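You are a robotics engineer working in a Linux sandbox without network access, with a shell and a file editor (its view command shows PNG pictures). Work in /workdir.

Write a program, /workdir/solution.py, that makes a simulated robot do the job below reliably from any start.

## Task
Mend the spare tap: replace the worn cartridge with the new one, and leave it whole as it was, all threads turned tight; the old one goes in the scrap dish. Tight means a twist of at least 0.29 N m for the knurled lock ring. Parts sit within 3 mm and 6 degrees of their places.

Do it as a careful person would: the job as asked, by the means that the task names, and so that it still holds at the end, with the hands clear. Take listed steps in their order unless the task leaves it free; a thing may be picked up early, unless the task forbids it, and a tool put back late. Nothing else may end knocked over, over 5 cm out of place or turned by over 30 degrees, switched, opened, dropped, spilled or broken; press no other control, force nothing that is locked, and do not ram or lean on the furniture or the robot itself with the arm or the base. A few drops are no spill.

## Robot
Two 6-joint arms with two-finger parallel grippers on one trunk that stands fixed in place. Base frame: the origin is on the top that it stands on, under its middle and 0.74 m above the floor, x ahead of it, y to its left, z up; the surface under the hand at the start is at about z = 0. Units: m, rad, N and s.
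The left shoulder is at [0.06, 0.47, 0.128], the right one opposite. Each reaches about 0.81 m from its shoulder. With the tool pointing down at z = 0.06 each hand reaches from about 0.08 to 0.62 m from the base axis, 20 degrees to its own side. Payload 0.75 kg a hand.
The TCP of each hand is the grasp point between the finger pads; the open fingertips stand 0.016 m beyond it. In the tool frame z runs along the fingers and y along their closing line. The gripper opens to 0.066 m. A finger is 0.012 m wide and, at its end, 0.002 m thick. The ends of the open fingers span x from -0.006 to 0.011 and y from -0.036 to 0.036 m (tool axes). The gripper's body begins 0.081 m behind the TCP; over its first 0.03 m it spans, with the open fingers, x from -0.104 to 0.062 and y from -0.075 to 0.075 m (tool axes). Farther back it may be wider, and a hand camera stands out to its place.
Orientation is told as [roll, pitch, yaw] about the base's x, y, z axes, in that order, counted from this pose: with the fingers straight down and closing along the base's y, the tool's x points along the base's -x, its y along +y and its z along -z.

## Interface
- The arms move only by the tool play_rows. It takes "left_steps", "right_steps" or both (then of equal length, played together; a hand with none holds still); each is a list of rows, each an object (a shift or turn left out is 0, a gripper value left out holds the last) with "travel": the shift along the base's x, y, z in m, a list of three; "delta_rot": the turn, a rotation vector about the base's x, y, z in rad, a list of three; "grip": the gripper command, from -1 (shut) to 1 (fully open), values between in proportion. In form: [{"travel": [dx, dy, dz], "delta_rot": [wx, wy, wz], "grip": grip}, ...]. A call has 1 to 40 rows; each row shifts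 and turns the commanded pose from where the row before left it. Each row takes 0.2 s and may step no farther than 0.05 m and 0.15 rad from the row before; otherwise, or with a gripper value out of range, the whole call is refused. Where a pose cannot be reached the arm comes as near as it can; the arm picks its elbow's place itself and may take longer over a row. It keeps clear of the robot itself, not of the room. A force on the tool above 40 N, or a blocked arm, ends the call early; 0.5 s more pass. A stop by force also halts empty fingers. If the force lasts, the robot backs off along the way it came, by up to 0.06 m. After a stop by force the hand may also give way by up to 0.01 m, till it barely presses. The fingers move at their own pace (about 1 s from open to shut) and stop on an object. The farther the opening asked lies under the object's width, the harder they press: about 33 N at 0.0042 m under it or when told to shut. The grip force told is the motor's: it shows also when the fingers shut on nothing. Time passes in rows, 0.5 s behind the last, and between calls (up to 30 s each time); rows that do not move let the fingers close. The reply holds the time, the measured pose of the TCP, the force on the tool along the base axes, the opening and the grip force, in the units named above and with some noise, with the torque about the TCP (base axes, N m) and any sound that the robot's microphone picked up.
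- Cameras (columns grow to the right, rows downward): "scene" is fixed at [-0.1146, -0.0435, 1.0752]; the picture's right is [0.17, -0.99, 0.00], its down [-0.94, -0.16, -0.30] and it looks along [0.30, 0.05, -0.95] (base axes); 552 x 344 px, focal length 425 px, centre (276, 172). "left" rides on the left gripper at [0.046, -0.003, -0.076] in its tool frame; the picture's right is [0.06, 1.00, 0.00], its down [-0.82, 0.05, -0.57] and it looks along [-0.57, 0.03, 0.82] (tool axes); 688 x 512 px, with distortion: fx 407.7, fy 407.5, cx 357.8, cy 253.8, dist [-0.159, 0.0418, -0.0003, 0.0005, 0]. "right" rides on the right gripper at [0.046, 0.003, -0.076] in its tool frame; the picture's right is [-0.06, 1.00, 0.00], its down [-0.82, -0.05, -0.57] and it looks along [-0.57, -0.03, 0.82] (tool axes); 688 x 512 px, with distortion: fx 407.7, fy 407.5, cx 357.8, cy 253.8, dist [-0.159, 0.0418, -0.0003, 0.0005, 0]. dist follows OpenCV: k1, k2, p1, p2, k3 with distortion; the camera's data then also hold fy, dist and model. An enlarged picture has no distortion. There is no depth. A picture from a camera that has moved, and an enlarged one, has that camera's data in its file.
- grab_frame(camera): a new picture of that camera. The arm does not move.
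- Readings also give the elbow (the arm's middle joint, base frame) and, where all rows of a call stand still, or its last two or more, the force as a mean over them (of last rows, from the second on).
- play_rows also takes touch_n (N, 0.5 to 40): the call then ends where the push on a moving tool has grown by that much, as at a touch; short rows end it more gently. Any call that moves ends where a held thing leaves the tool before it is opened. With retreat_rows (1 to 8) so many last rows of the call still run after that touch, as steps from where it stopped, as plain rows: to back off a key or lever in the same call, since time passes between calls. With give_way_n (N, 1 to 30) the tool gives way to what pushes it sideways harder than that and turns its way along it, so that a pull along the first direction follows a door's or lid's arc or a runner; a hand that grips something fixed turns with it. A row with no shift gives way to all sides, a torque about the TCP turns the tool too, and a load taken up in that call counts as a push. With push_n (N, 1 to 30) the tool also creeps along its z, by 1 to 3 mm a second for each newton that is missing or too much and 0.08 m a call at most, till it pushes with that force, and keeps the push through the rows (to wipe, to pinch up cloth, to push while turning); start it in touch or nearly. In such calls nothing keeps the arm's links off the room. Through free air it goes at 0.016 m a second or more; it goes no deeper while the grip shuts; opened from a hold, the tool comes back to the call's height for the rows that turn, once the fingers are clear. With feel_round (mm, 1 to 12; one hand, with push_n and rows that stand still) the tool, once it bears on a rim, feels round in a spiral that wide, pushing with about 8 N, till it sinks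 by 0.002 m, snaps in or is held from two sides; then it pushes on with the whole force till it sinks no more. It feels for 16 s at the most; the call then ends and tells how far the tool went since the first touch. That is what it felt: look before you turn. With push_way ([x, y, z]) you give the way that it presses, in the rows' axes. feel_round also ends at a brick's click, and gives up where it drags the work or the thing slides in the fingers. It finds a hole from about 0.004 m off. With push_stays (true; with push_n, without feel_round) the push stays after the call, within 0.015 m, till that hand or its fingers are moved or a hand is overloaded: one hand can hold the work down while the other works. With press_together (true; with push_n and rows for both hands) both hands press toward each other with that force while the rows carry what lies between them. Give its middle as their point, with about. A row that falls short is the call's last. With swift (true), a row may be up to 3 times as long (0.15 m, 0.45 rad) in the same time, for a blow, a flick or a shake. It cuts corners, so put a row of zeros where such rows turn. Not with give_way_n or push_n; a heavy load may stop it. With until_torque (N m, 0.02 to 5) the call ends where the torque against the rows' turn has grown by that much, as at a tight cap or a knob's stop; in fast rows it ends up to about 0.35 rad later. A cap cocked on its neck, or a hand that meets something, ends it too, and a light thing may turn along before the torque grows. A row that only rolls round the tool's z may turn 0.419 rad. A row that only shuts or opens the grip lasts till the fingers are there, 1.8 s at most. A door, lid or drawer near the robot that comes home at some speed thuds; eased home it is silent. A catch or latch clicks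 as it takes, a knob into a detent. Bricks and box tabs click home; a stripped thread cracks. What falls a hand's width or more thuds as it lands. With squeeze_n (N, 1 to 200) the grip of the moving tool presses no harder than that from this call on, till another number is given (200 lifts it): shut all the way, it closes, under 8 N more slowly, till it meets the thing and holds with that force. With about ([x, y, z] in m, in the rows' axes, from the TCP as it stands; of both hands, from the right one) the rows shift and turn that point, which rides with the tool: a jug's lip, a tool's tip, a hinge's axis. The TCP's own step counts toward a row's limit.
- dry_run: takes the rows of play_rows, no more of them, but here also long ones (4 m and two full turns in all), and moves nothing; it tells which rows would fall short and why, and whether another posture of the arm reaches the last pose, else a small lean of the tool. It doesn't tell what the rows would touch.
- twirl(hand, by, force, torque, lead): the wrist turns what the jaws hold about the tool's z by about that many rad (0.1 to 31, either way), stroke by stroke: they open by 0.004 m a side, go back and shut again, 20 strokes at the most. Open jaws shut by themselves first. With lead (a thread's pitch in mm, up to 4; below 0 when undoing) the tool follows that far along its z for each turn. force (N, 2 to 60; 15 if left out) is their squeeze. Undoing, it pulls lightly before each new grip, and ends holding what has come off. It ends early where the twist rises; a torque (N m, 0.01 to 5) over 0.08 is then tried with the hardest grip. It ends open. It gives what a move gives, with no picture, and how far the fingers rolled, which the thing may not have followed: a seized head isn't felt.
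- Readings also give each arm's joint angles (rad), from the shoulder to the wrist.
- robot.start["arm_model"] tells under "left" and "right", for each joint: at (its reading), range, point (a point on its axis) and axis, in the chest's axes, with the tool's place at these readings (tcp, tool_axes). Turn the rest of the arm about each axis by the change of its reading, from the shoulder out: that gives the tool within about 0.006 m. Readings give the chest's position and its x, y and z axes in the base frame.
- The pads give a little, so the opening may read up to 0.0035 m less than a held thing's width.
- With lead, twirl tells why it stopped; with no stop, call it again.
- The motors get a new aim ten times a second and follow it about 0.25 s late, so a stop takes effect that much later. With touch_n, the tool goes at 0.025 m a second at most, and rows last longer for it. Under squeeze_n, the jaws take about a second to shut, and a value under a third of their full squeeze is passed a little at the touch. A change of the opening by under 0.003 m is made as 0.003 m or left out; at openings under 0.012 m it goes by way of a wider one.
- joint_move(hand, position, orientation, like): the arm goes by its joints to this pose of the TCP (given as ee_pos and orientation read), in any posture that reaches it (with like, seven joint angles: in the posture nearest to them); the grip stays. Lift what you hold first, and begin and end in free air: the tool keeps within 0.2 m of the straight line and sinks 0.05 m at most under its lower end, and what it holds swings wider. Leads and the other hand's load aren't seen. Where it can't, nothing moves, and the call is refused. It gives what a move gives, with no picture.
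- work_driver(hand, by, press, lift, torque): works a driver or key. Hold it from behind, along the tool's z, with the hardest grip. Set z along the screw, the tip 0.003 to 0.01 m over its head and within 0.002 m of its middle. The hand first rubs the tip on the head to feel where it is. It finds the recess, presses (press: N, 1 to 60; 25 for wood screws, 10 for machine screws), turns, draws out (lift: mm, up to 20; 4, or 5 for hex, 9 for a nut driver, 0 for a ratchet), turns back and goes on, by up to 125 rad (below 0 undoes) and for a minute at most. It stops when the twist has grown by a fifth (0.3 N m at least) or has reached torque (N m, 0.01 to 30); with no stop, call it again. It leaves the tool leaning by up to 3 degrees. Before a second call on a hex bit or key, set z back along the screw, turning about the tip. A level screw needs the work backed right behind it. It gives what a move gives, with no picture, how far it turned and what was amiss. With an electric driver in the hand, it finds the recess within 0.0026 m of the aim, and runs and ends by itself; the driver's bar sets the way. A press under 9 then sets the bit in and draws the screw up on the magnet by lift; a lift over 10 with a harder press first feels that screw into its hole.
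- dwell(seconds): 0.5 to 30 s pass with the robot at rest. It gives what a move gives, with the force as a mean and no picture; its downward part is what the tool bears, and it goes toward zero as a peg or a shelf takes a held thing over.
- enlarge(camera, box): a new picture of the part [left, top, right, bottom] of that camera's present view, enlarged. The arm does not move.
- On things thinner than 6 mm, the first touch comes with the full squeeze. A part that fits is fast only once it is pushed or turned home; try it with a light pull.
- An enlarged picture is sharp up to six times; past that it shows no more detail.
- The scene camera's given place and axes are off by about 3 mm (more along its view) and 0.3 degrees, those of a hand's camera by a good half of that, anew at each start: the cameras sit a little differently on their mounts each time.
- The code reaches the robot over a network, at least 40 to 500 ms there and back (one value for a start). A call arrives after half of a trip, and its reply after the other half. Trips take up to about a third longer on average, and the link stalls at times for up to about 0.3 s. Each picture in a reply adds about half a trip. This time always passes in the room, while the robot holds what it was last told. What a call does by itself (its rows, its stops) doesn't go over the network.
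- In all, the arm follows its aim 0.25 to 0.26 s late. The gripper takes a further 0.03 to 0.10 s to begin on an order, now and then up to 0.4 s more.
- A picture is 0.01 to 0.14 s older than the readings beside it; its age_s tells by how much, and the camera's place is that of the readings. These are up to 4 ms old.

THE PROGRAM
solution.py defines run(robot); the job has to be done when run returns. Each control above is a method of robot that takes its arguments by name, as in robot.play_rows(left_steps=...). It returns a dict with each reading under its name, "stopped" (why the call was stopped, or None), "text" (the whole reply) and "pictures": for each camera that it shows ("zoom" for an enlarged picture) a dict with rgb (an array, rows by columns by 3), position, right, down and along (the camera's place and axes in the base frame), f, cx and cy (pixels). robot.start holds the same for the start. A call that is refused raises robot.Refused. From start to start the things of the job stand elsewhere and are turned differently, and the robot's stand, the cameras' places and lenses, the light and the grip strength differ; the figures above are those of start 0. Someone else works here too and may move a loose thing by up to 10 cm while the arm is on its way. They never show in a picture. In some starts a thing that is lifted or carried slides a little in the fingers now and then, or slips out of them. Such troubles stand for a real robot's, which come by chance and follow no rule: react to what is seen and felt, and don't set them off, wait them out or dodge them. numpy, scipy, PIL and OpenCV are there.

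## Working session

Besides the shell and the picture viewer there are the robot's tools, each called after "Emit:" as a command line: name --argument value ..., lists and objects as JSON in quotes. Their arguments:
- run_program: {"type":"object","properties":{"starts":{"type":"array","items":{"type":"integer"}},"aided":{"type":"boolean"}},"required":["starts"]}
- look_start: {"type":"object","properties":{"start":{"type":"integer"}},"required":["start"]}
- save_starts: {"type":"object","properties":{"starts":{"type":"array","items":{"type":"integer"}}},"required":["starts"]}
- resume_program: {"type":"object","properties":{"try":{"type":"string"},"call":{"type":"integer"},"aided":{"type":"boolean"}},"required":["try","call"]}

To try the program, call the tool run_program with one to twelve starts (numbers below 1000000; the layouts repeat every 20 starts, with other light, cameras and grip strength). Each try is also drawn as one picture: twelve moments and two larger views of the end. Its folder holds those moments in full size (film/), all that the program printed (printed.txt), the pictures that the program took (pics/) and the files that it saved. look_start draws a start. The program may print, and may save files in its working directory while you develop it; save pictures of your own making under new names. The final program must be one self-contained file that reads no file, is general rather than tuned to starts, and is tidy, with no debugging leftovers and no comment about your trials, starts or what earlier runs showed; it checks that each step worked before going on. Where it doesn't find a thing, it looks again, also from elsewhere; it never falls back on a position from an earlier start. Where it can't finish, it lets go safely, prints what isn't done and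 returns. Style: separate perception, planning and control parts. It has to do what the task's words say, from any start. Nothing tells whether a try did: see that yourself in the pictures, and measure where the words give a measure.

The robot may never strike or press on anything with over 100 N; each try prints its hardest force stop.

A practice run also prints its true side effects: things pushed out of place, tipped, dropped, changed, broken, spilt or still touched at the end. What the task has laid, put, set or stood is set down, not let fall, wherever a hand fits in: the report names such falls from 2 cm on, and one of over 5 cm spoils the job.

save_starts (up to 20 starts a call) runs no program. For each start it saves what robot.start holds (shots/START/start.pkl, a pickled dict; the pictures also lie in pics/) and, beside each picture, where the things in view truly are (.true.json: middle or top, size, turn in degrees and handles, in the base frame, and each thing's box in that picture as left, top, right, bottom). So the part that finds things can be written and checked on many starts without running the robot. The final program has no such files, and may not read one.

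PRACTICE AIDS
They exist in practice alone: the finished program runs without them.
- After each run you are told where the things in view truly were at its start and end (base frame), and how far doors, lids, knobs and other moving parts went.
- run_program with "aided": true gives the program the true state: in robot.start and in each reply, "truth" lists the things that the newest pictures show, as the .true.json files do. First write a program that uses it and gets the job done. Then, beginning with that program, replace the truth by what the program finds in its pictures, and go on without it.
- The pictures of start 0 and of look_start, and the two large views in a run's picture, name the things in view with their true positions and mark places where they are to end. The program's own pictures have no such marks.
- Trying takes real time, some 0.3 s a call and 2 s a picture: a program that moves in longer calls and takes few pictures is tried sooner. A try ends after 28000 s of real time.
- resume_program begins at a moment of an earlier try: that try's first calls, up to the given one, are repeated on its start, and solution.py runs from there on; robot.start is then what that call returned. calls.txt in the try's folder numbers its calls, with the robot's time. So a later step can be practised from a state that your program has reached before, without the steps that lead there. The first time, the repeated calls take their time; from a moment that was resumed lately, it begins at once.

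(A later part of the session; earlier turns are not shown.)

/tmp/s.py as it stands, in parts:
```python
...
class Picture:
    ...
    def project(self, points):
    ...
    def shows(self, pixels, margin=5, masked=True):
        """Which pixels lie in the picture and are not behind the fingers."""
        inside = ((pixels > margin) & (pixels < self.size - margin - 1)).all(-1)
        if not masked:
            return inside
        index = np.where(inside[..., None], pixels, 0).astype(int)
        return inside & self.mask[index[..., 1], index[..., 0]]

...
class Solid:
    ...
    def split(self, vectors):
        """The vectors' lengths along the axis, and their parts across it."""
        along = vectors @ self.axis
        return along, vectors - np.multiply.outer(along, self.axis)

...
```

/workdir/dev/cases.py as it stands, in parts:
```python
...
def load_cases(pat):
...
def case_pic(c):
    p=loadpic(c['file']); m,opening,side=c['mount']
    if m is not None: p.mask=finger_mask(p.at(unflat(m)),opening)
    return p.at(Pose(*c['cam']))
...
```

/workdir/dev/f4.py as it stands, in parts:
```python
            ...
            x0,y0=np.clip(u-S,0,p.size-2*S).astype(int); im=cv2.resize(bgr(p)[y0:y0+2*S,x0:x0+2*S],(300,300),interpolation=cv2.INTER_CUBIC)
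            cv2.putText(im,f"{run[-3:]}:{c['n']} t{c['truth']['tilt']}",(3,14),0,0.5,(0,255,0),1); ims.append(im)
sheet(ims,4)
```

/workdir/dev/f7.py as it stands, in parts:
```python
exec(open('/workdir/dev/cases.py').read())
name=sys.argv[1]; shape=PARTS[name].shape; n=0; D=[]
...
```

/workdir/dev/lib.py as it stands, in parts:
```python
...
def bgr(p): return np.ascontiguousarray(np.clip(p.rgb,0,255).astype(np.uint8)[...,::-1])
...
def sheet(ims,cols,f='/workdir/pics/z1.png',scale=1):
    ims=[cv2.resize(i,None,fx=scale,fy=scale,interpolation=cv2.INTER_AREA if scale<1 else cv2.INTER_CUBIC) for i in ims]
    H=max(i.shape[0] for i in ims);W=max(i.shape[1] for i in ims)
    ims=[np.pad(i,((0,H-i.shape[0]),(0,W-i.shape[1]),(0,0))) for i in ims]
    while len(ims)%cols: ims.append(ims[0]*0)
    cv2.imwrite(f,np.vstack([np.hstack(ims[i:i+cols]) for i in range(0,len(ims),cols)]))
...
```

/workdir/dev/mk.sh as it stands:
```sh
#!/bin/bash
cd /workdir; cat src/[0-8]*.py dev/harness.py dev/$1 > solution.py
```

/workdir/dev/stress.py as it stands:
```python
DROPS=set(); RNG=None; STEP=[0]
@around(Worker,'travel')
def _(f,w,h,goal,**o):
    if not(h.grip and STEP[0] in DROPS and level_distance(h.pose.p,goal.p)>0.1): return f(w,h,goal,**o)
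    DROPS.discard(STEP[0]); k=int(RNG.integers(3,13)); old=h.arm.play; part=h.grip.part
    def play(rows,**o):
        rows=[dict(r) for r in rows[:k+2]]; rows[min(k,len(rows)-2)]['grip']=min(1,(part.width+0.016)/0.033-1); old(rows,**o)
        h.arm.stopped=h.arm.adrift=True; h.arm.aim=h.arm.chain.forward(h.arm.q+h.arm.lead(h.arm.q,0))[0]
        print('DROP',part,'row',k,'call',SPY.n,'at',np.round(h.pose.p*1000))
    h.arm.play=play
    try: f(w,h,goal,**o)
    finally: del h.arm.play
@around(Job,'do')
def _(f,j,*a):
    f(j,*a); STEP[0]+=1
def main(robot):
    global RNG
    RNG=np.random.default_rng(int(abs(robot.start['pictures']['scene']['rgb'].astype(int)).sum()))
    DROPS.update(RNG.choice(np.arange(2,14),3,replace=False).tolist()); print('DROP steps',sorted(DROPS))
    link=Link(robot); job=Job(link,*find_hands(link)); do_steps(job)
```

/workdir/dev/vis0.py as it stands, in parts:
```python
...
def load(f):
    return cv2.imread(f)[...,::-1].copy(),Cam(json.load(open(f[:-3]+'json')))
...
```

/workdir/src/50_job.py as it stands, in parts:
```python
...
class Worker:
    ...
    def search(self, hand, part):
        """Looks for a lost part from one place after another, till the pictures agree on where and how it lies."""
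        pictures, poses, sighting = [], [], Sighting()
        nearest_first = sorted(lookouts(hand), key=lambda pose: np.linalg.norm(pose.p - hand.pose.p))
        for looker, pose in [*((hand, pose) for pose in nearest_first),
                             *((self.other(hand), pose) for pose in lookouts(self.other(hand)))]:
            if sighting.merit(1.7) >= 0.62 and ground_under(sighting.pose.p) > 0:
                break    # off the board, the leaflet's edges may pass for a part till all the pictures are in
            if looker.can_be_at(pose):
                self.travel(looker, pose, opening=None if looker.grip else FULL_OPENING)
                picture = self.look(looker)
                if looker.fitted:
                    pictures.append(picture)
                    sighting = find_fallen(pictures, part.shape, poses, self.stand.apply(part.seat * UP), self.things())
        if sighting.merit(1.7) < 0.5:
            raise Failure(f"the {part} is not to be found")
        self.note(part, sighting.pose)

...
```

```bash
cd /workdir && grep -v "Wnear" runs/051_start628/notes.txt | cut -c1-150 | sed -n '22,36p'; python3 - <<'E'
import pickle,numpy as np
np.set_printoptions(precision=3,suppress=True,linewidth=200)
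for n,name,kw,r in pickle.load(open('/workdir/runs/051_start628/log.pkl','rb')):
    if n in(64,65,66,67,68,69,70,95):
        print(n,name,np.array(r['left_ee_pos']),np.degrees(r['left_orientation']).round(),np.degrees(r['left_joint angles']).round())
        if name=='play_rows':
            R=kw['left_steps']; print('   rows',len(R),'sum',np.sum([x.get('travel',[0,0,0]) for x in R],0),np.degrees(np.sum([x.get('delta_rot',[0,0,0]) for x in R],0)).round(), 'first',[ (np.round(x.get('travel',0),3),np.round(x.get('delta_rot',0),2)) for x in R[:3]])
E
```

```text
    fallen cover dome 0.77 359 [-31.5 375.5   0.2] err [0.5 0.5 0.2] (yaw 54) 82s
  look 61 r at [ -30 -271  170] 191 1.01 inn [ 0.  -0.4  0.2] st [-0.3  0.8  0. ]
    fallen cover dome 0.77 358 [-31.5 375.5   0.2] err [0.5 0.5 0.2] (yaw 54) 92s
  look 63 r at [ 111 -400  172] 150 1.00 inn [ 0.3 -0.3  0.6] st [0.1 0.8 0. ]
    fallen cover dome 0.77 360 [-31.6 375.5   0.2] err [0.4 0.5 0.2] (yaw 54) 109s
  SHORT 64 left hand out of reach, approached as far as the arm can row 7 (row 7: the arm would meet the robot's body; short by 0.009 m and 0.0 rad)
Trying again: the left hand was stopped on its way.
  SHORT 67 left hand out of reach, approached as far as the arm can row 2 (row 2: the arm would meet the robot's body; short by 0.01 m and 0.0 rad)
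Trying again: the left hand was stopped on its way.
  SHORT 69 left hand out of reach, approached as far as the arm can row 2 (row 2: the arm would meet the robot's body; short by 0.004 m and 0.14 rad)
Trying again: the left hand was stopped on its way.
  SHORT 71 left hand out of reach, approached as far as the arm can row 2 (row 2: the arm would meet the robot's body; short by 0.005 m and 0.14 rad)
Trying again: the left hand was stopped on its way.
  SHORT 73 left hand out of reach, approached as far as the arm can row 2 (row 2: the arm would meet the robot's body; short by 0.005 m and 0.14 rad)
Trying again: the left hand was stopped on its way.
64 play_rows [0.208 0.413 0.083] [  1.   2. -93.] [ 24. -33.   0. 149.  -3.  64. -67.]
   rows 13 sum [-0.14  -0.024 -0.099] [-1. -0. -1.] first [(array([-0.002, -0.   ,  0.002]), array([-0.  , -0.01, -0.  ])), (array([-0.028, -0.005, -0.021]), array([-0.,  0., -0.])), (array([-0.028, -0.005, -0.021]), array([-0.,  0., -0.]))]
65 play_rows [0.208 0.413 0.083] [  1.   2. -93.] [ 24. -33.   0. 149.  -3.  64. -67.]
   rows 4 sum [0. 0. 0.] [-0.  0.  0.] first [(array([ 0., -0.,  0.]), array([-0.,  0., -0.])), (array([ 0., -0., -0.]), array([-0.,  0., -0.])), (array([0., 0., 0.]), array([ 0., -0.,  0.]))]
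66 joint_move [0.207 0.413 0.083] [  1.   2. -93.] [ 25. -33.   0. 149.  -3.  64. -67.]
67 play_rows [0.207 0.412 0.082] [  1.   2. -93.] [ 25. -33.   0. 149.  -3.  64. -67.]
   rows 8 sum [-0.015 -0.006 -0.011] [-0. -0.  0.] first [(array([-0.002, -0.   , -0.001]), array([-0., -0.,  0.])), (array([-0.008, -0.003, -0.006]), array([-0., -0.,  0.])), (array([-0.004, -0.001, -0.003]), array([-0., -0.,  0.]))]
68 play_rows [0.206 0.412 0.082] [  1.   2. -93.] [ 25. -33.   0. 149.  -3.  64. -67.]
   rows 4 sum [-0.  0.  0.] [-0. -0. -0.] first [(array([-0., -0.,  0.]), array([-0., -0., -0.])), (array([0., 0., 0.]), array([-0.,  0., -0.])), (array([0., 0., 0.]), array([-0., -0., -0.]))]
69 play_rows [0.206 0.412 0.082] [  1.   2. -93.] [ 25. -33.   0. 149.  -3.  64. -67.]
   rows 11 sum [-0.014 -0.006 -0.01 ] [  1.   1. -30.] first [(array([-0.002,  0.   , -0.001]), array([-0.  , -0.01, -0.  ])), (array([-0.004, -0.002, -0.003]), array([ 0.  ,  0.  , -0.14])), (array([-0.004, -0.002, -0.003]), array([ 0.  ,  0.  , -0.14]))]
70 play_rows [0.206 0.412 0.082] [  1.   2. -93.] [ 25. -33.   0. 149.  -3.  64. -67.]
   rows 4 sum [ 0.  0. -0.] [-0. -0.  0.] first [(array([ 0.,  0., -0.]), array([0., 0., 0.])), (array([0., 0., 0.]), array([-0.,  0., -0.])), (array([0., 0., 0.]), array([-0., -0.,  0.]))]
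95 play_rows [0.206 0.412 0.083] [  2.   2. -93.] [ 25. -34.   0. 149.  -3.  64. -67.]
   rows 23 sum [-0.014 -0.005 -0.011] [ -5.  -3. 120.] first [(array([-0.002,  0.   , -0.001]), array([-0., -0.,  0.])), (array([-0.001, -0.   , -0.001]), array([-0.01, -0.  ,  0.14])), (array([-0.001, -0.001, -0.   ]), array([-0.01, -0.01,  0.14]))]
```

```bash
cd /workdir && sed -e 's/np.arange(2,14),3/[2,3,5,7,8,10,12,13],2/' -e 's/integers(3,13)/integers(4,15)/' dev/stress.py > dev/stress2.py && sh dev/mk.sh stress2.py; cp -r src src_v6
```

```text
(no output)
```

Emit:
run_program --starts '[640,641,642,643,645,646,649,651,652,654,655,658]' --aided true

```text
start 640: the program ran to its end; ended at 791 s after 206 calls; force stops 0; side effects: mx worn is still touched; picture: runs/052_start640/film.png
truly, at the start (base frame, m): new cartridge middle [0.268, -0.155, 0.047], turned -60.0 degrees; cover dome middle [0.223, 0.03, 0.129], turned -90.0 degrees; tap handle middle [0.19, 0.03, 0.168], turned -90.0 degrees; scrap dish inside top [0.168, -0.245, 0.013], turned -90.0 degrees; scrap dish middle [0.168, -0.245, 0.022], turned -90.0 degrees; tap stand middle [0.231, 0.003, 0.065], turned -90.0 degrees; tap leaflet middle [0.444, 0.047, 0.133], turned -87.0 degrees; tap parts board middle [0.208, 0.03, 0.01], turned -90.0 degrees; yellow t-shirt middle [0.369, -0.507, 0.037], its own corners (two of the hem, then the upper outer ends) [[0.373, -0.586, 0.006], [0.365, -0.514, 0.006], [0.467, -0.458, 0.006], [0.292, -0.562, 0.006]], the middle of its top edge [0.392, -0.423, 0.01], 21% lying open; washing basket middle [0.378, -0.51, 0.04], turned 0.0 degrees; trap leaflet middle [0.667, 0.462, 0.133], turned -90.0 degrees
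truly, at the end (base frame, m): new cartridge middle [0.268, -0.155, 0.047], turned -60.0 degrees; thrust ring middle [0.268, 0.315, 0.021], turned -90.0 degrees; heat limit ring middle [0.269, 0.244, 0.023], turned -90.0 degrees; knurled lock ring middle [0.178, 0.334, 0.02], turned 148.0 degrees; cover dome middle [0.188, 0.265, 0.029], turned -90.0 degrees; tap handle middle [0.174, 0.195, 0.025], turned -90.0 degrees; worn cartridge middle [0.279, 0.182, 0.108], turned -63.0 degrees; scrap dish inside top [0.168, -0.245, 0.013], turned -90.0 degrees; tap stand middle [0.23, 0.003, 0.065], turned -90.0 degrees; tap parts board middle [0.208, 0.03, 0.01], turned -90.0 degrees; scrap dish middle [0.168, -0.245, 0.022], turned -90.0 degrees; tap leaflet middle [0.444, 0.047, 0.133], turned -87.0 degrees; yellow t-shirt middle [0.369, -0.507, 0.037], its own corners (two of the hem, then the upper outer ends) [[0.373, -0.586, 0.006], [0.365, -0.514, 0.006], [0.467, -0.458, 0.006], [0.292, -0.562, 0.006]], the middle of its top edge [0.392, -0.423, 0.01], 21% lying open; washing basket middle [0.378, -0.51, 0.04], turned 0.0 degrees; filter leaflet middle [0.667, 0.03, 0.133], turned -90.0 degrees

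start 641: the program ran to its end; ended at 1057 s after 398 calls; force stops 0; side effects: none; picture: runs/052_start641/film.png
truly, at the start (base frame, m): new cartridge middle [0.268, -0.155, 0.047], turned -60.0 degrees; cover dome middle [0.223, 0.03, 0.129], turned -90.0 degrees; tap handle middle [0.19, 0.03, 0.168], turned -90.0 degrees; scrap dish inside top [0.255, -0.251, 0.013], turned 4.0 degrees; tap leaflet middle [0.439, -0.063, 0.133], turned -91.0 degrees; scrap dish middle [0.255, -0.251, 0.022], turned 4.0 degrees; tap stand middle [0.231, 0.003, 0.065], turned -90.0 degrees; tap parts board middle [0.208, 0.03, 0.01], turned -90.0 degrees; yellow t-shirt middle [0.369, -0.507, 0.037], its own corners (two of the hem, then the upper outer ends) [[0.373, -0.586, 0.006], [0.365, -0.514, 0.006], [0.467, -0.458, 0.006], [0.292, -0.562, 0.006]], the middle of its top edge [0.392, -0.423, 0.01], 21% lying open; washing basket middle [0.378, -0.51, 0.04], turned 0.0 degrees; trap leaflet middle [0.667, 0.462, 0.133], turned -90.0 degrees
truly, at the end (base frame, m): cover dome middle [0.222, 0.031, 0.129], turned 172.0 degrees; tap handle middle [0.189, 0.03, 0.168], turned -89.0 degrees; worn cartridge middle [0.256, -0.25, 0.05], turned -89.0 degrees; scrap dish inside top [0.255, -0.251, 0.013], turned 4.0 degrees; scrap dish middle [0.255, -0.251, 0.022], turned 4.0 degrees; yellow t-shirt middle [0.369, -0.507, 0.037], its own corners (two of the hem, then the upper outer ends) [[0.373, -0.586, 0.006], [0.365, -0.514, 0.006], [0.467, -0.458, 0.006], [0.292, -0.562, 0.006]], the middle of its top edge [0.392, -0.423, 0.01], 21% lying open; washing basket middle [0.378, -0.51, 0.04], turned 0.0 degrees; tap leaflet middle [0.439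, -0.063, 0.133], turned -91.0 degrees; tap stand middle [0.23, 0.003, 0.065], turned -90.0 degrees; tap parts board middle [0.208, 0.03, 0.01], turned -90.0 degrees; trap leaflet middle [0.667, 0.462, 0.133], turned -90.0 degrees

start 642: the program ran to its end; ended at 957 s after 225 calls; force stops 0; side effects: none; picture: runs/052_start642/film.png
truly, at the start (base frame, m): new cartridge middle [0.268, -0.155, 0.047], turned -60.0 degrees; cover dome middle [0.223, 0.03, 0.129], turned -90.0 degrees; tap handle middle [0.19, 0.03, 0.168], turned -90.0 degrees; scrap dish inside top [0.168, -0.245, 0.013], turned -90.0 degrees; tap stand middle [0.231, 0.003, 0.065], turned -90.0 degrees; tap leaflet middle [0.439, -0.011, 0.133], turned -93.0 degrees; tap parts board middle [0.208, 0.03, 0.01], turned -90.0 degrees; scrap dish middle [0.168, -0.245, 0.022], turned -90.0 degrees; yellow t-shirt middle [0.369, -0.507, 0.037], its own corners (two of the hem, then the upper outer ends) [[0.373, -0.586, 0.006], [0.365, -0.514, 0.006], [0.467, -0.458, 0.006], [0.292, -0.562, 0.006]], the middle of its top edge [0.392, -0.423, 0.01], 21% lying open; washing basket middle [0.378, -0.51, 0.04], turned 0.0 degrees; filter leaflet middle [0.667, 0.03, 0.133], turned -90.0 degrees
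truly, at the end (base frame, m): new cartridge middle [0.268, -0.155, 0.047], turned -60.0 degrees; thrust ring middle [0.266, 0.25, 0.03], turned -91.0 degrees; heat limit ring middle [0.269, 0.244, 0.023], turned -90.0 degrees; knurled lock ring middle [0.178, 0.334, 0.02], turned 146.0 degrees; cover dome middle [0.173, 0.258, 0.029], turned -158.0 degrees; tap handle middle [0.174, 0.196, 0.025], turned -90.0 degrees; worn cartridge middle [0.223, 0.03, 0.128], turned -90.0 degrees; scrap dish inside top [0.168, -0.245, 0.013], turned -90.0 degrees; tap parts board middle [0.208, 0.03, 0.01], turned -90.0 degrees; scrap dish middle [0.168, -0.245, 0.022], turned -90.0 degrees; tap stand middle [0.23, 0.003, 0.065], turned -90.0 degrees; yellow t-shirt middle [0.369, -0.507, 0.037], its own corners (two of the hem, then the upper outer ends) [[0.373, -0.586, 0.006], [0.365, -0.514, 0.006], [0.467, -0.458, 0.006], [0.292, -0.562, 0.006]], the middle of its top edge [0.392, -0.423, 0.01], 21% lying open; washing basket middle [0.378, -0.51, 0.04], turned 0.0 degrees; tap leaflet middle [0.439, -0.011, 0.133], turned -93.0 degrees

start 643: the program ran to its end; ended at 384 s after 48 calls; force stops 0; side effects: none; picture: runs/052_start643/film.png
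truly, at the start (base frame, m): new cartridge middle [0.268, -0.155, 0.047], turned -60.0 degrees; cover dome middle [0.223, 0.03, 0.129], turned -90.0 degrees; tap handle middle [0.19, 0.03, 0.168], turned -90.0 degrees; scrap dish inside top [0.168, -0.245, 0.013], turned -90.0 degrees; scrap dish middle [0.168, -0.245, 0.022], turned -90.0 degrees; tap stand middle [0.231, 0.003, 0.065], turned -90.0 degrees; tap parts board middle [0.208, 0.03, 0.01], turned -90.0 degrees; tap leaflet middle [0.439, 0.115, 0.133], turned -93.0 degrees; yellow t-shirt middle [0.369, -0.507, 0.037], its own corners (two of the hem, then the upper outer ends) [[0.373, -0.586, 0.006], [0.365, -0.514, 0.006], [0.467, -0.458, 0.006], [0.292, -0.562, 0.006]], the middle of its top edge [0.392, -0.423, 0.01], 21% lying open; washing basket middle [0.378, -0.51, 0.04], turned 0.0 degrees; trap leaflet middle [0.667, 0.462, 0.133], turned -90.0 degrees
truly, at the end (base frame, m): new cartridge middle [0.268, -0.155, 0.047], turned -60.0 degrees; cover dome middle [0.223, 0.03, 0.129], turned -90.0 degrees; tap handle middle [0.24, 0.326, 0.025], turned 107.0 degrees; worn cartridge middle [0.223, 0.03, 0.128], turned -90.0 degrees; scrap dish inside top [0.168, -0.245, 0.013], turned -90.0 degrees; yellow t-shirt middle [0.369, -0.507, 0.037], its own corners (two of the hem, then the upper outer ends) [[0.373, -0.586, 0.006], [0.365, -0.514, 0.006], [0.467, -0.458, 0.006], [0.292, -0.562, 0.006]], the middle of its top edge [0.392, -0.423, 0.01], 21% lying open; washing basket middle [0.378, -0.51, 0.04], turned 0.0 degrees; scrap dish middle [0.168, -0.245, 0.022], turned -90.0 degrees; trap leaflet middle [0.667, 0.462, 0.133], turned -90.0 degrees; tap leaflet middle [0.439, 0.115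, 0.133], turned -93.0 degrees; tap stand middle [0.231, 0.003, 0.065], turned -90.0 degrees; tap parts board middle [0.208, 0.03, 0.01], turned -90.0 degrees

start 645: the program ran to its end; ended at 1133 s after 355 calls; force stops 0; side effects: none; picture: runs/052_start645/film.png
truly, at the start (base frame, m): new cartridge middle [0.268, -0.155, 0.047], turned -60.0 degrees; cover dome middle [0.223, 0.03, 0.129], turned -90.0 degrees; tap handle middle [0.19, 0.03, 0.168], turned -90.0 degrees; scrap dish inside top [0.168, -0.245, 0.013], turned -90.0 degrees; tap stand middle [0.231, 0.003, 0.065], turned -90.0 degrees; tap leaflet middle [0.444, -0.04, 0.133], turned -86.0 degrees; tap parts board middle [0.208, 0.03, 0.01], turned -90.0 degrees; scrap dish middle [0.168, -0.245, 0.022], turned -90.0 degrees; yellow t-shirt middle [0.369, -0.507, 0.037], its own corners (two of the hem, then the upper outer ends) [[0.373, -0.586, 0.006], [0.365, -0.514, 0.006], [0.467, -0.458, 0.006], [0.292, -0.562, 0.006]], the middle of its top edge [0.392, -0.423, 0.01], 21% lying open; washing basket middle [0.378, -0.51, 0.04], turned 0.0 degrees; filter leaflet middle [0.667, 0.03, 0.133], turned -90.0 degrees
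truly, at the end (base frame, m): new cartridge middle [0.223, 0.03, 0.128], turned -90.0 degrees; cover dome middle [0.223, 0.03, 0.129], turned -90.0 degrees; tap handle middle [0.206, 0.086, 0.036], turned 153.0 degrees; worn cartridge middle [0.169, -0.247, 0.051], turned -90.0 degrees; scrap dish inside top [0.168, -0.245, 0.013], turned -90.0 degrees; yellow t-shirt middle [0.369, -0.507, 0.037], its own corners (two of the hem, then the upper outer ends) [[0.373, -0.586, 0.006], [0.365, -0.514, 0.006], [0.467, -0.458, 0.006], [0.292, -0.562, 0.006]], the middle of its top edge [0.392, -0.423, 0.01], 21% lying open; washing basket middle [0.378, -0.51, 0.04], turned 0.0 degrees; scrap dish middle [0.168, -0.245, 0.022], turned -90.0 degrees; trap leaflet middle [0.667, 0.462, 0.133], turned -90.0 degrees; tap leaflet middle [0.444, -0.04, 0.133], turned -86.0 degrees; tap stand middle [0.23, 0.003, 0.065], turned -90.0 degrees; tap parts board middle [0.208, 0.03, 0.01], turned -90.0 degrees

start 646: the program ran to its end; ended at 1920 s after 567 calls; force stops 0; side effects: none; picture: runs/052_start646/film.png
truly, at the start (base frame, m): new cartridge middle [0.268, -0.155, 0.047], turned -60.0 degrees; cover dome middle [0.223, 0.03, 0.129], turned -90.0 degrees; tap handle middle [0.19, 0.03, 0.168], turned -90.0 degrees; scrap dish inside top [0.238, -0.248, 0.013], turned -8.0 degrees; tap stand middle [0.231, 0.003, 0.065], turned -90.0 degrees; tap leaflet middle [0.437, 0.048, 0.133], turned -94.0 degrees; tap parts board middle [0.208, 0.03, 0.01], turned -90.0 degrees; scrap dish middle [0.238, -0.248, 0.022], turned -8.0 degrees; yellow t-shirt middle [0.369, -0.507, 0.037], its own corners (two of the hem, then the upper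 outer ends) [[0.373, -0.586, 0.006], [0.365, -0.514, 0.006], [0.467, -0.458, 0.006], [0.292, -0.562, 0.006]], the middle of its top edge [0.392, -0.423, 0.01], 21% lying open; filter leaflet middle [0.667, 0.03, 0.133], turned -90.0 degrees; washing basket middle [0.378, -0.51, 0.04], turned 0.0 degrees
truly, at the end (base frame, m): new cartridge middle [0.223, 0.028, 0.128], turned -93.0 degrees; heat limit ring middle [0.334, 0.235, 0.005], turned -168.0 degrees; knurled lock ring middle [0.223, 0.029, 0.123], turned 136.0 degrees; cover dome middle [0.173, 0.259, 0.029], turned 57.0 degrees; tap handle middle [0.175, 0.195, 0.025], turned -94.0 degrees; worn cartridge middle [0.237, -0.248, 0.05], turned -90.0 degrees; scrap dish inside top [0.238, -0.248, 0.013], turned -9.0 degrees; yellow t-shirt middle [0.369, -0.507, 0.037], its own corners (two of the hem, then the upper outer ends) [[0.373, -0.586, 0.006], [0.365, -0.514, 0.006], [0.467, -0.458, 0.006], [0.292, -0.562, 0.006]], the middle of its top edge [0.392, -0.423, 0.01], 21% lying open; washing basket middle [0.378, -0.51, 0.04], turned 0.0 degrees; scrap dish middle [0.238, -0.248, 0.022], turned -9.0 degrees; trap leaflet middle [0.667, 0.462, 0.133], turned -90.0 degrees; tap leaflet middle [0.437, 0.048, 0.133], turned -94.0 degrees; tap stand middle [0.231, 0.001, 0.065], turned -90.0 degrees; tap parts board middle [0.208, 0.029, 0.01], turned -90.0 degrees

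start 649: the program ran to its end; ended at 1254 s after 410 calls; force stops 0; side effects: none; picture: runs/052_start649/film.png
truly, at the start (base frame, m): new cartridge middle [0.268, -0.155, 0.047], turned -60.0 degrees; cover dome middle [0.223, 0.03, 0.129], turned -90.0 degrees; tap handle middle [0.19, 0.03, 0.168], turned -90.0 degrees; scrap dish inside top [0.168, -0.245, 0.013], turned -90.0 degrees; tap stand middle [0.231, 0.003, 0.065], turned -90.0 degrees; tap leaflet middle [0.444, -0.006, 0.133], turned -93.0 degrees; tap parts board middle [0.208, 0.03, 0.01], turned -90.0 degrees; scrap dish middle [0.168, -0.245, 0.022], turned -90.0 degrees; yellow t-shirt middle [0.369, -0.507, 0.037], its own corners (two of the hem, then the upper outer ends) [[0.373, -0.586, 0.006], [0.365, -0.514, 0.006], [0.467, -0.458, 0.006], [0.292, -0.562, 0.006]], the middle of its top edge [0.392, -0.423, 0.01], 21% lying open; washing basket middle [0.378, -0.51, 0.04], turned 0.0 degrees; filter leaflet middle [0.667, 0.03, 0.133], turned -90.0 degrees
truly, at the end (base frame, m): cover dome middle [0.223, 0.029, 0.129], turned -152.0 degrees; tap handle middle [0.19, 0.029, 0.168], turned -91.0 degrees; worn cartridge middle [0.169, -0.244, 0.051], turned -90.0 degrees; scrap dish inside top [0.168, -0.245, 0.013], turned -90.0 degrees; scrap dish middle [0.168, -0.245, 0.022], turned -90.0 degrees; yellow t-shirt middle [0.369, -0.507, 0.037], its own corners (two of the hem, then the upper outer ends) [[0.373, -0.586, 0.006], [0.365, -0.514, 0.006], [0.467, -0.458, 0.006], [0.292, -0.562, 0.006]], the middle of its top edge [0.392, -0.423, 0.01], 21% lying open; washing basket middle [0.378, -0.51, 0.04], turned 0.0 degrees; tap stand middle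 [0.231, 0.002, 0.065], turned -90.0 degrees; tap leaflet middle [0.444, -0.006, 0.133], turned -93.0 degrees; tap parts board middle [0.208, 0.03, 0.01], turned -90.0 degrees; trap leaflet middle [0.667, 0.462, 0.133], turned -90.0 degrees

start 651: the program ran to its end; ended at 756 s after 329 calls; force stops 0; side effects: none; picture: runs/052_start651/film.png
truly, at the start (base frame, m): new cartridge middle [0.218, -0.205, 0.047], turned -60.0 degrees; cover dome middle [0.173, -0.02, 0.129], turned -90.0 degrees; tap handle middle [0.14, -0.02, 0.168], turned -90.0 degrees; scrap dish inside top [0.118, -0.295, 0.013], turned -90.0 degrees; scrap dish middle [0.118, -0.295, 0.022], turned -90.0 degrees; tap leaflet middle [0.391, -0.049, 0.133], turned -85.0 degrees; yellow t-shirt middle [0.319, -0.557, 0.037], its own corners (two of the hem, then the upper outer ends) [[0.323, -0.636, 0.006], [0.315, -0.564, 0.006], [0.417, -0.508, 0.006], [0.242, -0.612, 0.006]], the middle of its top edge [0.342, -0.473, 0.01], 21% lying open; trap leaflet middle [0.617, 0.412, 0.133], turned -90.0 degrees; washing basket middle [0.328, -0.56, 0.04], turned 0.0 degrees; tap stand middle [0.181, -0.047, 0.065], turned -90.0 degrees
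truly, at the end (base frame, m): cover dome middle [0.174, -0.022, 0.129], turned -90.0 degrees; tap handle middle [0.14, -0.022, 0.168], turned -90.0 degrees; worn cartridge middle [0.118, -0.294, 0.051], turned -90.0 degrees; scrap dish inside top [0.118, -0.295, 0.013], turned -90.0 degrees; scrap dish middle [0.118, -0.295, 0.022], turned -90.0 degrees; yellow t-shirt middle [0.319, -0.557, 0.037], its own corners (two of the hem, then the upper outer ends) [[0.323, -0.636, 0.006], [0.315, -0.564, 0.006], [0.417, -0.508, 0.006], [0.242, -0.612, 0.006]], the middle of its top edge [0.342, -0.473, 0.01], 21% lying open; washing basket middle [0.328, -0.56, 0.04], turned 0.0 degrees; tap stand middle [0.181, -0.049, 0.065], turned -90.0 degrees; tap leaflet middle [0.391, -0.049, 0.133], turned -85.0 degrees; tap parts board middle [0.158, -0.021, 0.01], turned -90.0 degrees; trap leaflet middle [0.617, 0.412, 0.133], turned -90.0 degrees

start 652: the program ran to its end; ended at 396 s after 196 calls; force stops 0; side effects: mx nut is still touched; picture: runs/052_start652/film.png
truly, at the start (base frame, m): new cartridge middle [0.268, -0.155, 0.047], turned -60.0 degrees; cover dome middle [0.223, 0.03, 0.129], turned -90.0 degrees; tap handle middle [0.19, 0.03, 0.168], turned -90.0 degrees; scrap dish inside top [0.168, -0.245, 0.013], turned -90.0 degrees; scrap dish middle [0.168, -0.245, 0.022], turned -90.0 degrees; tap stand middle [0.231, 0.003, 0.065], turned -90.0 degrees; tap leaflet middle [0.427, 0.045, 0.133], turned -90.0 degrees; tap parts board middle [0.208, 0.03, 0.01], turned -90.0 degrees; yellow t-shirt middle [0.369, -0.507, 0.037], its own corners (two of the hem, then the upper outer ends) [[0.373, -0.586, 0.006], [0.365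, -0.514, 0.006], [0.467, -0.458, 0.006], [0.292, -0.562, 0.006]], the middle of its top edge [0.392, -0.423, 0.01], 21% lying open; trap leaflet middle [0.667, 0.462, 0.133], turned -90.0 degrees; washing basket middle [0.378, -0.51, 0.04], turned 0.0 degrees
truly, at the end (base frame, m): new cartridge middle [0.268, -0.155, 0.047], turned -60.0 degrees; thrust ring middle [0.223, 0.03, 0.128], turned -90.0 degrees; heat limit ring middle [0.269, 0.244, 0.023], turned -90.0 degrees; knurled lock ring middle [0.175, 0.333, 0.086], turned -27.0 degrees; cover dome middle [0.188, 0.265, 0.029], turned -90.0 degrees; tap handle middle [0.174, 0.196, 0.025], turned -91.0 degrees; worn cartridge middle [0.223, 0.03, 0.128], turned -90.0 degrees; scrap dish inside top [0.168, -0.245, 0.013], turned -90.0 degrees; scrap dish middle [0.168, -0.245, 0.022], turned -90.0 degrees; yellow t-shirt middle [0.369, -0.507, 0.037], its own corners (two of the hem, then the upper outer ends) [[0.373, -0.586, 0.006], [0.365, -0.514, 0.006], [0.467, -0.458, 0.006], [0.292, -0.562, 0.006]], the middle of its top edge [0.392, -0.423, 0.01], 21% lying open; washing basket middle [0.378, -0.51, 0.04], turned 0.0 degrees; tap parts board middle [0.208, 0.03, 0.01], turned -90.0 degrees; tap stand middle [0.231, 0.003, 0.065], turned -90.0 degrees; tap leaflet middle [0.427, 0.045, 0.133], turned -90.0 degrees

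start 654: the program ran to its end; ended at 615 s after 172 calls; force stops 0; side effects: none; picture: runs/052_start654/film.png
truly, at the start (base frame, m): new cartridge middle [0.218, -0.205, 0.047], turned -60.0 degrees; cover dome middle [0.173, -0.02, 0.129], turned -90.0 degrees; tap handle middle [0.14, -0.02, 0.168], turned -90.0 degrees; scrap dish inside top [0.118, -0.295, 0.013], turned -90.0 degrees; yellow t-shirt middle [0.319, -0.557, 0.037], its own corners (two of the hem, then the upper outer ends) [[0.323, -0.636, 0.006], [0.315, -0.564, 0.006], [0.417, -0.508, 0.006], [0.242, -0.612, 0.006]], the middle of its top edge [0.342, -0.473, 0.01], 21% lying open; washing basket middle [0.328, -0.56, 0.04], turned 0.0 degrees; scrap dish middle [0.118, -0.295, 0.022], turned -90.0 degrees; trap leaflet middle [0.617, 0.412, 0.133], turned -90.0 degrees
truly, at the end (base frame, m): new cartridge middle [0.299, -0.19, 0.018], turned -63.0 degrees; thrust ring middle [0.219, 0.264, 0.021], turned -90.0 degrees; heat limit ring middle [0.219, 0.194, 0.023], turned -90.0 degrees; knurled lock ring middle [0.128, 0.281, 0.02], turned 148.0 degrees; cover dome middle [0.139, 0.213, 0.029], turned -90.0 degrees; tap handle middle [0.125, 0.146, 0.025], turned -90.0 degrees; worn cartridge middle [0.121, -0.283, 0.051], turned -90.0 degrees; scrap dish inside top [0.118, -0.295, 0.013], turned -90.0 degrees; yellow t-shirt middle [0.319, -0.557, 0.037], its own corners (two of the hem, then the upper outer ends) [[0.323, -0.636, 0.006], [0.315, -0.564, 0.006], [0.417, -0.508, 0.006], [0.242, -0.612, 0.006]], the middle of its top edge [0.342, -0.473, 0.01], 21% lying open; washing basket middle [0.328, -0.56, 0.04], turned 0.0 degrees; scrap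 dish middle [0.118, -0.295, 0.022], turned -90.0 degrees; tap leaflet middle [0.39, 0.066, 0.133], turned -88.0 degrees; trap leaflet middle [0.617, 0.412, 0.133], turned -90.0 degrees; tap stand middle [0.181, -0.048, 0.065], turned -90.0 degrees; tap parts board middle [0.158, -0.02, 0.01], turned -90.0 degrees

start 655: the program ran to its end; ended at 818 s after 228 calls; force stops 0; side effects: none; picture: runs/052_start655/film.png
truly, at the start (base frame, m): new cartridge middle [0.268, -0.155, 0.047], turned -60.0 degrees; cover dome middle [0.223, 0.03, 0.129], turned -90.0 degrees; tap handle middle [0.19, 0.03, 0.168], turned -90.0 degrees; scrap dish inside top [0.168, -0.245, 0.013], turned -90.0 degrees; tap leaflet middle [0.452, 0.002, 0.133], turned -91.0 degrees; scrap dish middle [0.168, -0.245, 0.022], turned -90.0 degrees; tap stand middle [0.231, 0.003, 0.065], turned -90.0 degrees; tap parts board middle [0.208, 0.03, 0.01], turned -90.0 degrees; yellow t-shirt middle [0.369, -0.507, 0.037], its own corners (two of the hem, then the upper outer ends) [[0.373, -0.586, 0.006], [0.365, -0.514, 0.006], [0.467, -0.458, 0.006], [0.292, -0.562, 0.006]], the middle of its top edge [0.392, -0.423, 0.01], 21% lying open; trap leaflet middle [0.667, 0.462, 0.133], turned -90.0 degrees; washing basket middle [0.378, -0.51, 0.04], turned 0.0 degrees
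truly, at the end (base frame, m): new cartridge middle [0.053, -0.042, 0.018], turned -32.0 degrees; thrust ring middle [0.268, 0.314, 0.021], turned -90.0 degrees; heat limit ring middle [0.268, 0.244, 0.023], turned -90.0 degrees; knurled lock ring middle [0.179, 0.331, 0.02], turned 150.0 degrees; cover dome middle [0.187, 0.265, 0.029], turned -90.0 degrees; tap handle middle [0.174, 0.195, 0.025], turned -89.0 degrees; worn cartridge middle [0.169, -0.244, 0.051], turned -90.0 degrees; scrap dish inside top [0.168, -0.245, 0.013], turned -90.0 degrees; scrap dish middle [0.168, -0.245, 0.022], turned -90.0 degrees; yellow t-shirt middle [0.369, -0.507, 0.037], its own corners (two of the hem, then the upper outer ends) [[0.373, -0.586, 0.006], [0.365, -0.514, 0.006], [0.467, -0.458, 0.006], [0.292, -0.562, 0.006]], the middle of its top edge [0.392, -0.423, 0.01], 21% lying open; washing basket middle [0.378, -0.51, 0.04], turned 0.0 degrees; tap stand middle [0.23, 0.003, 0.065], turned -90.0 degrees; tap parts board middle [0.208, 0.03, 0.01], turned -90.0 degrees; tap leaflet middle [0.452, 0.002, 0.133], turned -91.0 degrees; trap leaflet middle [0.667, 0.462, 0.133], turned -90.0 degrees

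start 658: the program ran to its end; ended at 291 s after 126 calls; force stops 0; side effects: mx worn was dropped, not set down; picture: runs/052_start658/film.png
truly, at the start (base frame, m): new cartridge middle [0.218, -0.205, 0.047], turned -60.0 degrees; cover dome middle [0.173, -0.02, 0.129], turned -90.0 degrees; tap handle middle [0.14, -0.02, 0.168], turned -90.0 degrees; scrap dish inside top [0.118, -0.295, 0.013], turned -90.0 degrees; yellow t-shirt middle [0.319, -0.557, 0.037], its own corners (two of the hem, then the upper outer ends) [[0.323, -0.636, 0.006], [0.315, -0.564, 0.006], [0.417, -0.508, 0.006], [0.242, -0.612, 0.006]], the middle of its top edge [0.342, -0.473, 0.01], 21% lying open; scrap dish middle [0.118, -0.295, 0.022], turned -90.0 degrees; washing basket middle [0.328, -0.56, 0.04], turned 0.0 degrees; trap leaflet middle [0.617, 0.412, 0.133], turned -90.0 degrees; tap stand middle [0.181, -0.047, 0.065], turned -90.0 degrees
truly, at the end (base frame, m): new cartridge middle [0.219, -0.206, 0.047], turned -63.0 degrees; thrust ring middle [0.218, 0.264, 0.021], turned -90.0 degrees; heat limit ring middle [0.218, 0.195, 0.023], turned -90.0 degrees; knurled lock ring middle [0.128, 0.281, 0.02], turned 148.0 degrees; cover dome middle [0.138, 0.215, 0.029], turned -90.0 degrees; tap handle middle [0.124, 0.146, 0.025], turned -91.0 degrees; worn cartridge middle [0.243, -0.156, 0.027], turned 105.0 degrees; scrap dish inside top [0.118, -0.295, 0.013], turned -90.0 degrees; tap stand middle [0.181, -0.047, 0.065], turned -90.0 degrees; scrap dish middle [0.118, -0.295, 0.022], turned -90.0 degrees; tap parts board middle [0.158, -0.02, 0.01], turned -90.0 degrees; tap leaflet middle [0.393, 0.039, 0.133], turned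 -92.0 degrees; yellow t-shirt middle [0.319, -0.557, 0.037], its own corners (two of the hem, then the upper outer ends) [[0.323, -0.636, 0.006], [0.315, -0.564, 0.006], [0.417, -0.508, 0.006], [0.242, -0.612, 0.006]], the middle of its top edge [0.342, -0.473, 0.01], 21% lying open; trap leaflet middle [0.617, 0.412, 0.133], turned -90.0 degrees; washing basket middle [0.328, -0.56, 0.04], turned 0.0 degrees; filter leaflet middle [0.617, -0.02, 0.133], turned -90.0 degrees
```

```bash
cd /workdir && for r in 640 642 643 645 646 652 654 655 658; do echo "=== $r"; grep -v "  look \|Wnear\|fallen\|held\|^  File\|^    [a-z~^ ]*[(~^]" runs/052_start$r/notes.txt | awk '/^DROP [a-z]* .*row/{f=1} f' | grep "DROP\|Trying\|Failure\|Error\|^==\|ODDpick\|MOVED\|!" | uniq -c | cut -c4-130 | tail -14; done
```

```text
=== 640
   1   ODDpick 164 r worn cartridge w36 cost 236 [-156  -17   26] yaw 87 pitch 11 roll -26
   1 Trying again: the right hand was stopped on its way.
   1   ODDpick 172 r worn cartridge w36 cost 251 [-157  -22   24] yaw -93 pitch -42 roll 26
   1 Trying again: the right hand was stopped on its way.
   1   ODDpick 178 r worn cartridge w36 cost 236 [-156  -17   26] yaw -93 pitch -12 roll 26
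   1 Trying again: the right hand was stopped on its way.
   1   ODDpick 183 r worn cartridge w36 cost 236 [-156  -16   26] yaw -93 pitch -12 roll 26
   1 Trying again: the right hand was stopped on its way.
   1   ODDpick 188 r worn cartridge w36 cost 251 [-157  -22   24] yaw -93 pitch -42 roll 26
   1 Trying again: the right hand was stopped on its way.
   1 Trying again: the right arm cannot reach a pose.
   1   ODDpick 200 l worn cartridge w19 cost 229 [-154   20   26] yaw -93 pitch 18 roll 26
   1     raise Failure(f"there is no room to set the {grip.part} down")
   1 <run_path>.Failure: there is no room to set the worn cartridge down
=== 642
   1 DROP cover dome row 11 call 31 at [-32. 230. 105.]
   1 Trying again: the left hand was stopped on its way.
   1   ODDpick 45 l cover dome w56 cost 248 [-54 285  29] yaw -93 pitch -41 roll 1
   1   ODDpick 62 l cover dome w56 cost 65 [-24 217  47] yaw -89 pitch -20 roll 2
   1 == 4 take off the heat limit ring (call 74, t 216)
   1 == 5 take off the lock ring (call 88, t 249)
   1 == 6 take off the thrust ring (call 127, t 344)
   1 Trying again: the left hand was stopped on its way.
   2 Trying again: the thrust ring is not where it should be.
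   1 Trying again: the left arm cannot reach a pose.
   2 Trying again: the thrust ring is not where it should be.
   1     raise Failure(f"the {part} lies where the fingers cannot get at it")
   1 <run_path>.Failure: the thrust ring lies where the fingers cannot get at it
=== 643
   1 DROP handle row 5 call 22 at [ -7.  91. 161.]
   1 Trying again: the left hand was stopped on its way.
   1     raise Failure(f"the {part} is not to be found")
   1 <run_path>.Failure: the handle is not to be found
=== 645
   1 DROP lock ring row 13 call 173 at [  1.   2. 203.]
   1 Trying again: the left hand was stopped on its way.
   1   ODDpick 181 l lock ring w50 cost 261 [ 59 150  26] yaw 104 pitch -30 roll 0
   1   ODDpick 201 l lock ring w50 cost 51 [-24 298  43] yaw -119 pitch -30 roll 2
   1  [272: -8 T0.08 w48.8]  ! 273 stopped in row 5 (left hand): the torque grew by the amount asked; the commanded pose is now
   1 == 11 put back the heat limit ring (call 280, t 682)
   1 == 12 put back the cover dome (call 295, t 716)
   1 == 13 put back the handle (call 320, t 772)
   1 DROP handle row 5 call 329 at [ -7.  82. 169.]
   1 Trying again: the left hand was stopped on its way.
   1     raise Failure(f"the {part} is not to be found")
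   1 <run_path>.Failure: the handle is not to be found
=== 646
   1   ODDpick 263 l lock ring w50 cost 426 [ 55 152  26] yaw -57 pitch 10 roll 1
   1   ODDpick 298 l lock ring w50 cost 426 [ 54 152  26] yaw -62 pitch 10 roll 0
   1   ODDpick 327 l lock ring w50 cost 426 [ 55 152  26] yaw -60 pitch 10 roll 0
   1   ODDpick 355 l lock ring w50 cost 426 [ 55 152  26] yaw -66 pitch 10 roll 0
   1   ODDpick 383 l lock ring w50 cost 261 [ 53 155  25] yaw 112 pitch -30 roll -0
   1   ODDpick 411 l lock ring w50 cost 61 [ 61 159  41] yaw -62 pitch 21 roll -0
   1   ODDpick 426 l lock ring w50 cost 261 [ 44 158  25] yaw 141 pitch -30 roll 0
   1   ODDpick 446 l lock ring w50 cost 51 [-13 292  42] yaw -113 pitch -30 roll 0
   1  [501: -8 T0.09 w49.6] [502: -54 T0.11 w49.6] [503: -54 T0.06 w49.6]  MOVED 504 scrap dish [0. 0. 0.] -1.0
   1  [517: -8 T0.1 w50.0] [518: -54 T0.05 w50.0] [519: -54 T0.06 w50.0] [520: -54 T0.05 w50.0]  ! 521 stopped in row 7 (left h
   1 == 11 put back the heat limit ring (call 540, t 1703)
   1 Trying again: the heat limit ring is not where it should be.
   1     raise Failure(f"the {part} is not to be found")
   1 <run_path>.Failure: the heat limit ring is not to be found
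=== 652
   1 DROP lock ring row 13 call 88 at [-24. 165. 145.]
   1 Trying again: the left hand was stopped on its way.
   1   ODDpick 98 l lock ring w50 cost 426 [-25  83  34] yaw -33 pitch 10 roll -0
   1   ODDpick 122 l lock ring w50 cost 261 [-80 297  26] yaw -74 pitch -30 roll 0
  14 Trying again: the left hand was stopped on its way.
   1     raise Failure("it went wrong again and again")
   1 <run_path>.Failure: it went wrong again and again
=== 654
   1 DROP worn cartridge row 12 call 130 at [ -55. -272.  173.]
   1 Trying again: the right hand was stopped on its way.
   1 == 8 fit the new cartridge (call 140, t 363)
   1 Trying again: the right hand was stopped on its way.
   1     raise Failure(f"the {part} is not to be found")
   1 <run_path>.Failure: the new cartridge is not to be found
=== 655
   1   ODDpick 189 r new cartridge w19 cost 225 [-173  -83   25] yaw 57 pitch -1 roll -29
   1 Trying again: the right hand was stopped on its way.
   1   ODDpick 194 r new cartridge w19 cost 225 [-173  -83   25] yaw 57 pitch -0 roll -29
   1 Trying again: the right hand was stopped on its way.
   1   ODDpick 199 r new cartridge w19 cost 225 [-173  -83   25] yaw 57 pitch 0 roll -29
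   1 Trying again: the right hand was stopped on its way.
   1   ODDpick 205 l new cartridge w36 cost 234 [-155  -52   25] yaw 58 pitch -30 roll -14
   1 Trying again: the left hand was stopped on its way.
   1   ODDpick 211 l new cartridge w36 cost 234 [-155  -52   25] yaw 57 pitch -30 roll -14
   1 Trying again: the left hand was stopped on its way.
   1 Trying again: the left arm cannot reach a pose.
   8 Trying again: the right arm cannot reach a pose.
   1     raise Failure("it went wrong again and again")
   1 <run_path>.Failure: it went wrong again and again
=== 658
   1 DROP worn cartridge row 8 call 118 at [ -42. -212.  184.]
   1 Trying again: the right hand was stopped on its way.
   1     raise Failure(f"the {part} lies where the fingers cannot get at it")
   1 <run_path>.Failure: the worn cartridge lies where the fingers cannot get at it
```

```bash
cd /workdir && awk '/^== 6/{f=1} f' runs/052_start642/notes.txt | grep -v Wnear | cut -c1-190 | head -12; echo; awk '/^== 8/{f=1} f' runs/052_start654/notes.txt | cut -c1-190 | head -12; echo;  for r in 643 645; do grep "fallen handle" runs/052_start$r/notes.txt | cut -c1-130 | sed -n '1,6p;12p'; done; grep "fallen new" runs/052_start654/notes.txt | cut -c1-130| sed -n '1,6p;12p'
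```

```text
== 6 take off the thrust ring (call 127, t 344)
  look 129 l at [  1  -1 192] 108 0.86 inn [-0.   0.   0.1] st [-0.3 -1.1  0.1]
    near thrust ring 0.76 83 [ -0.3  -0.6 126.1] err [-0.3 -0.6  0.6] (yaw -0)
  pick 129 l thrust ring w36 cost 0 [  0  -1 142] yaw -90 pitch -0 roll -0
    pull True x2 w 35.3 grip 9.8
  placing 135 [ 45 285  36] yaw -90 pitch -0 roll -0 tilt 0 0.1s
  ! 136 stopped in row 13 (left hand): the held thing left the tool; the commanded pose is now the measured one
Trying again: the left hand was stopped on its way.
  look 140 l at [-29 270 169] 196 0.97 inn [0.2 0.3 0. ] st [-0.3 -1.1  0. ]
    fallen thrust ring 0.46 64 [ 45.2 223.1   9.5] err [  2.2   3.1 -18. ] (yaw -1)
  look 142 l at [ 19 326 189] 238 0.98 inn [0.1 0.7 0.1] st [-0.1 -0.9  0. ]
    fallen thrust ring 0.57 134 [ 46.1 222.1   8.5] err [  3.1   2.1 -19. ] (yaw -1) 1s

== 8 fit the new cartridge (call 140, t 363)
  look 142 r at [  45 -184  114] 82 0.99 inn [0.6 0.1 0.2] st [ 0.2  0.9 -0. ]
    Wnear worn cartridge 0.97 39 [ -52.3 -262.6   14. ] err [-0.3  0.4  0.5] 3.3
    near new cartridge 0.85 100 [  44.8 -184.4    8.7] err [-0.2  0.6 -0.8] -0.6
  pick 142 r new cartridge w9 cost 0 [  45 -184   83] yaw 119 pitch -0 roll -0
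  ! 146 stopped in row 9 (right hand): the held thing left the tool; the commanded pose is now the measured one
Trying again: the right hand was stopped on its way.
  look 150 r at [  -1 -219  211] 217 0.94 inn [-0.6  0.5  0.3] st [ 0.3  0.8 -0. ]
    fallen new cartridge 0.49 95 [ 123.9 -170.9   18.6] err [-2.1 -0.9 38.1] 0.5 truetilt 90 1s
  look 152 r at [   1 -110  216] 199 0.97 inn [-0.2  0.3 -0.1] st [0.2 0.4 0. ]
    fallen new cartridge 0.49 97 [ 123.9 -170.9   18.6] err [-2.1 -0.9 38.1] 0.5 truetilt 90 2s
  look 154 r at [ -50 -169  200] 200 0.98 inn [-0.4 -0.1 -0.2] st [ 0.1  0.4 -0. ]

    fallen handle 0.55 96 [ 114.9 -141.2   29.3] err [ 129.4 -427.5   20.1] -147.5 truetilt 90 8s
    fallen handle 0.37 194 [ -0.3   8.7 163.4] err [  14.3 -277.6  154.2] -155.7 truetilt 90 11s
    fallen handle 0.42 168 [110.3  48.2  29.9] err [ 124.9 -238.1   20.7] 111.6 truetilt 90 23s
    fallen handle 0.69 123 [141.4 313.5  24.1] err [155.9  27.1  14.9] 103.9 truetilt 90 30s
    fallen handle 0.50 174 [138.1 324.2  28.1] err [152.7  37.8  18.9] 106.3 truetilt 90 39s
    fallen handle 0.39 278 [141.3 323.5  25.5] err [155.9  37.2  16.3] 107.0 truetilt 90 52s
    fallen handle 0.44 409 [  13.9 -311.7   30.5] err [  28.4 -598.1   21.3] -22.0 truetilt 90 179s
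    fallen handle 0.49 73 [-6.4 96.1 16.1] err [25.6 69.5 -4.1] -169.6 truetilt 135 12s
    fallen handle 0.51 154 [-15.2  93.3  48. ] err [16.8 66.7 27.8] -14.6 truetilt 135 16s
    fallen handle 0.46 234 [-16.   93.2  48.4] err [16.  66.6 28.2] -16.3 truetilt 135 30s
    fallen handle 0.46 319 [-9.5 90.4 43.9] err [22.5 63.8 23.7] 4.4 truetilt 135 42s
    fallen handle 0.45 255 [-9.  91.9 46.7] err [23.  65.3 26.5] 46.2 truetilt 135 58s
    fallen handle 0.42 308 [-9.1 91.8 46.6] err [22.9 65.3 26.4] 46.2 truetilt 135 71s
    fallen handle 0.43 520 [-8.7 88.6 44.6] err [23.3 62.  24.4] 5.6 truetilt 135 170s
    fallen new cartridge 0.49 95 [ 123.9 -170.9   18.6] err [-2.1 -0.9 38.1] 0.5 truetilt 90 1s
    fallen new cartridge 0.49 97 [ 123.9 -170.9   18.6] err [-2.1 -0.9 38.1] 0.5 truetilt 90 2s
    fallen new cartridge 0.48 195 [ 123.5 -171.3   19.4] err [-2.5 -1.3 38.9] 0.4 truetilt 90 7s
    fallen new cartridge 0.48 195 [ 123.5 -171.3   19.4] err [-2.5 -1.3 38.9] 0.4 truetilt 90 7s
    fallen new cartridge 0.45 296 [ 123.6 -171.4   19.3] err [-2.4 -1.4 38.8] 0.1 truetilt 90 14s
    fallen new cartridge 0.43 397 [ 123.5 -171.4   19.3] err [-2.5 -1.4 38.8] 0.2 truetilt 90 23s
    fallen new cartridge 0.36 713 [ 123.5 -171.7   19.4] err [-2.5 -1.7 38.9] -0.5 truetilt 90 63s
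```

```bash
cd /workdir && cat > dev/f9.py <<'E'
exec(open('/workdir/dev/cases.py').read())
ims=[]
for a in sys.argv[1:]:
    run,part=a.split(':'); cs=[c for c in load_cases(run) if c['kind']=='find_fallen' and c['part'].startswith(part) and c['truth']][-12:]; k=0
    for c in cs:
        p=case_pic(c); u=p.project(np.array(c['truth']['centre'])-c['origin']); S=int(os.environ.get('S',120))
        if not p.shows(u,10) or k>=4: continue
        k+=1; x0,y0=np.clip(u-S,0,p.size-2*S).astype(int); im=cv2.resize(bgr(p)[y0:y0+2*S,x0:x0+2*S],(300,300),interpolation=cv2.INTER_CUBIC)
        cv2.putText(im,f"{run[-3:]}:{c['n']} t{c['truth']['tilt']}",(3,14),0,0.5,(0,255,0),1); ims.append(im)
    while len(ims)%4: ims.append(np.zeros((300,300,3),np.uint8))
sheet(ims,4)
E
OMP_NUM_THREADS=1 python3 dev/f9.py 052_start643:handle 052_start645:handle 052_start654:new
```

```text
(no output)
```

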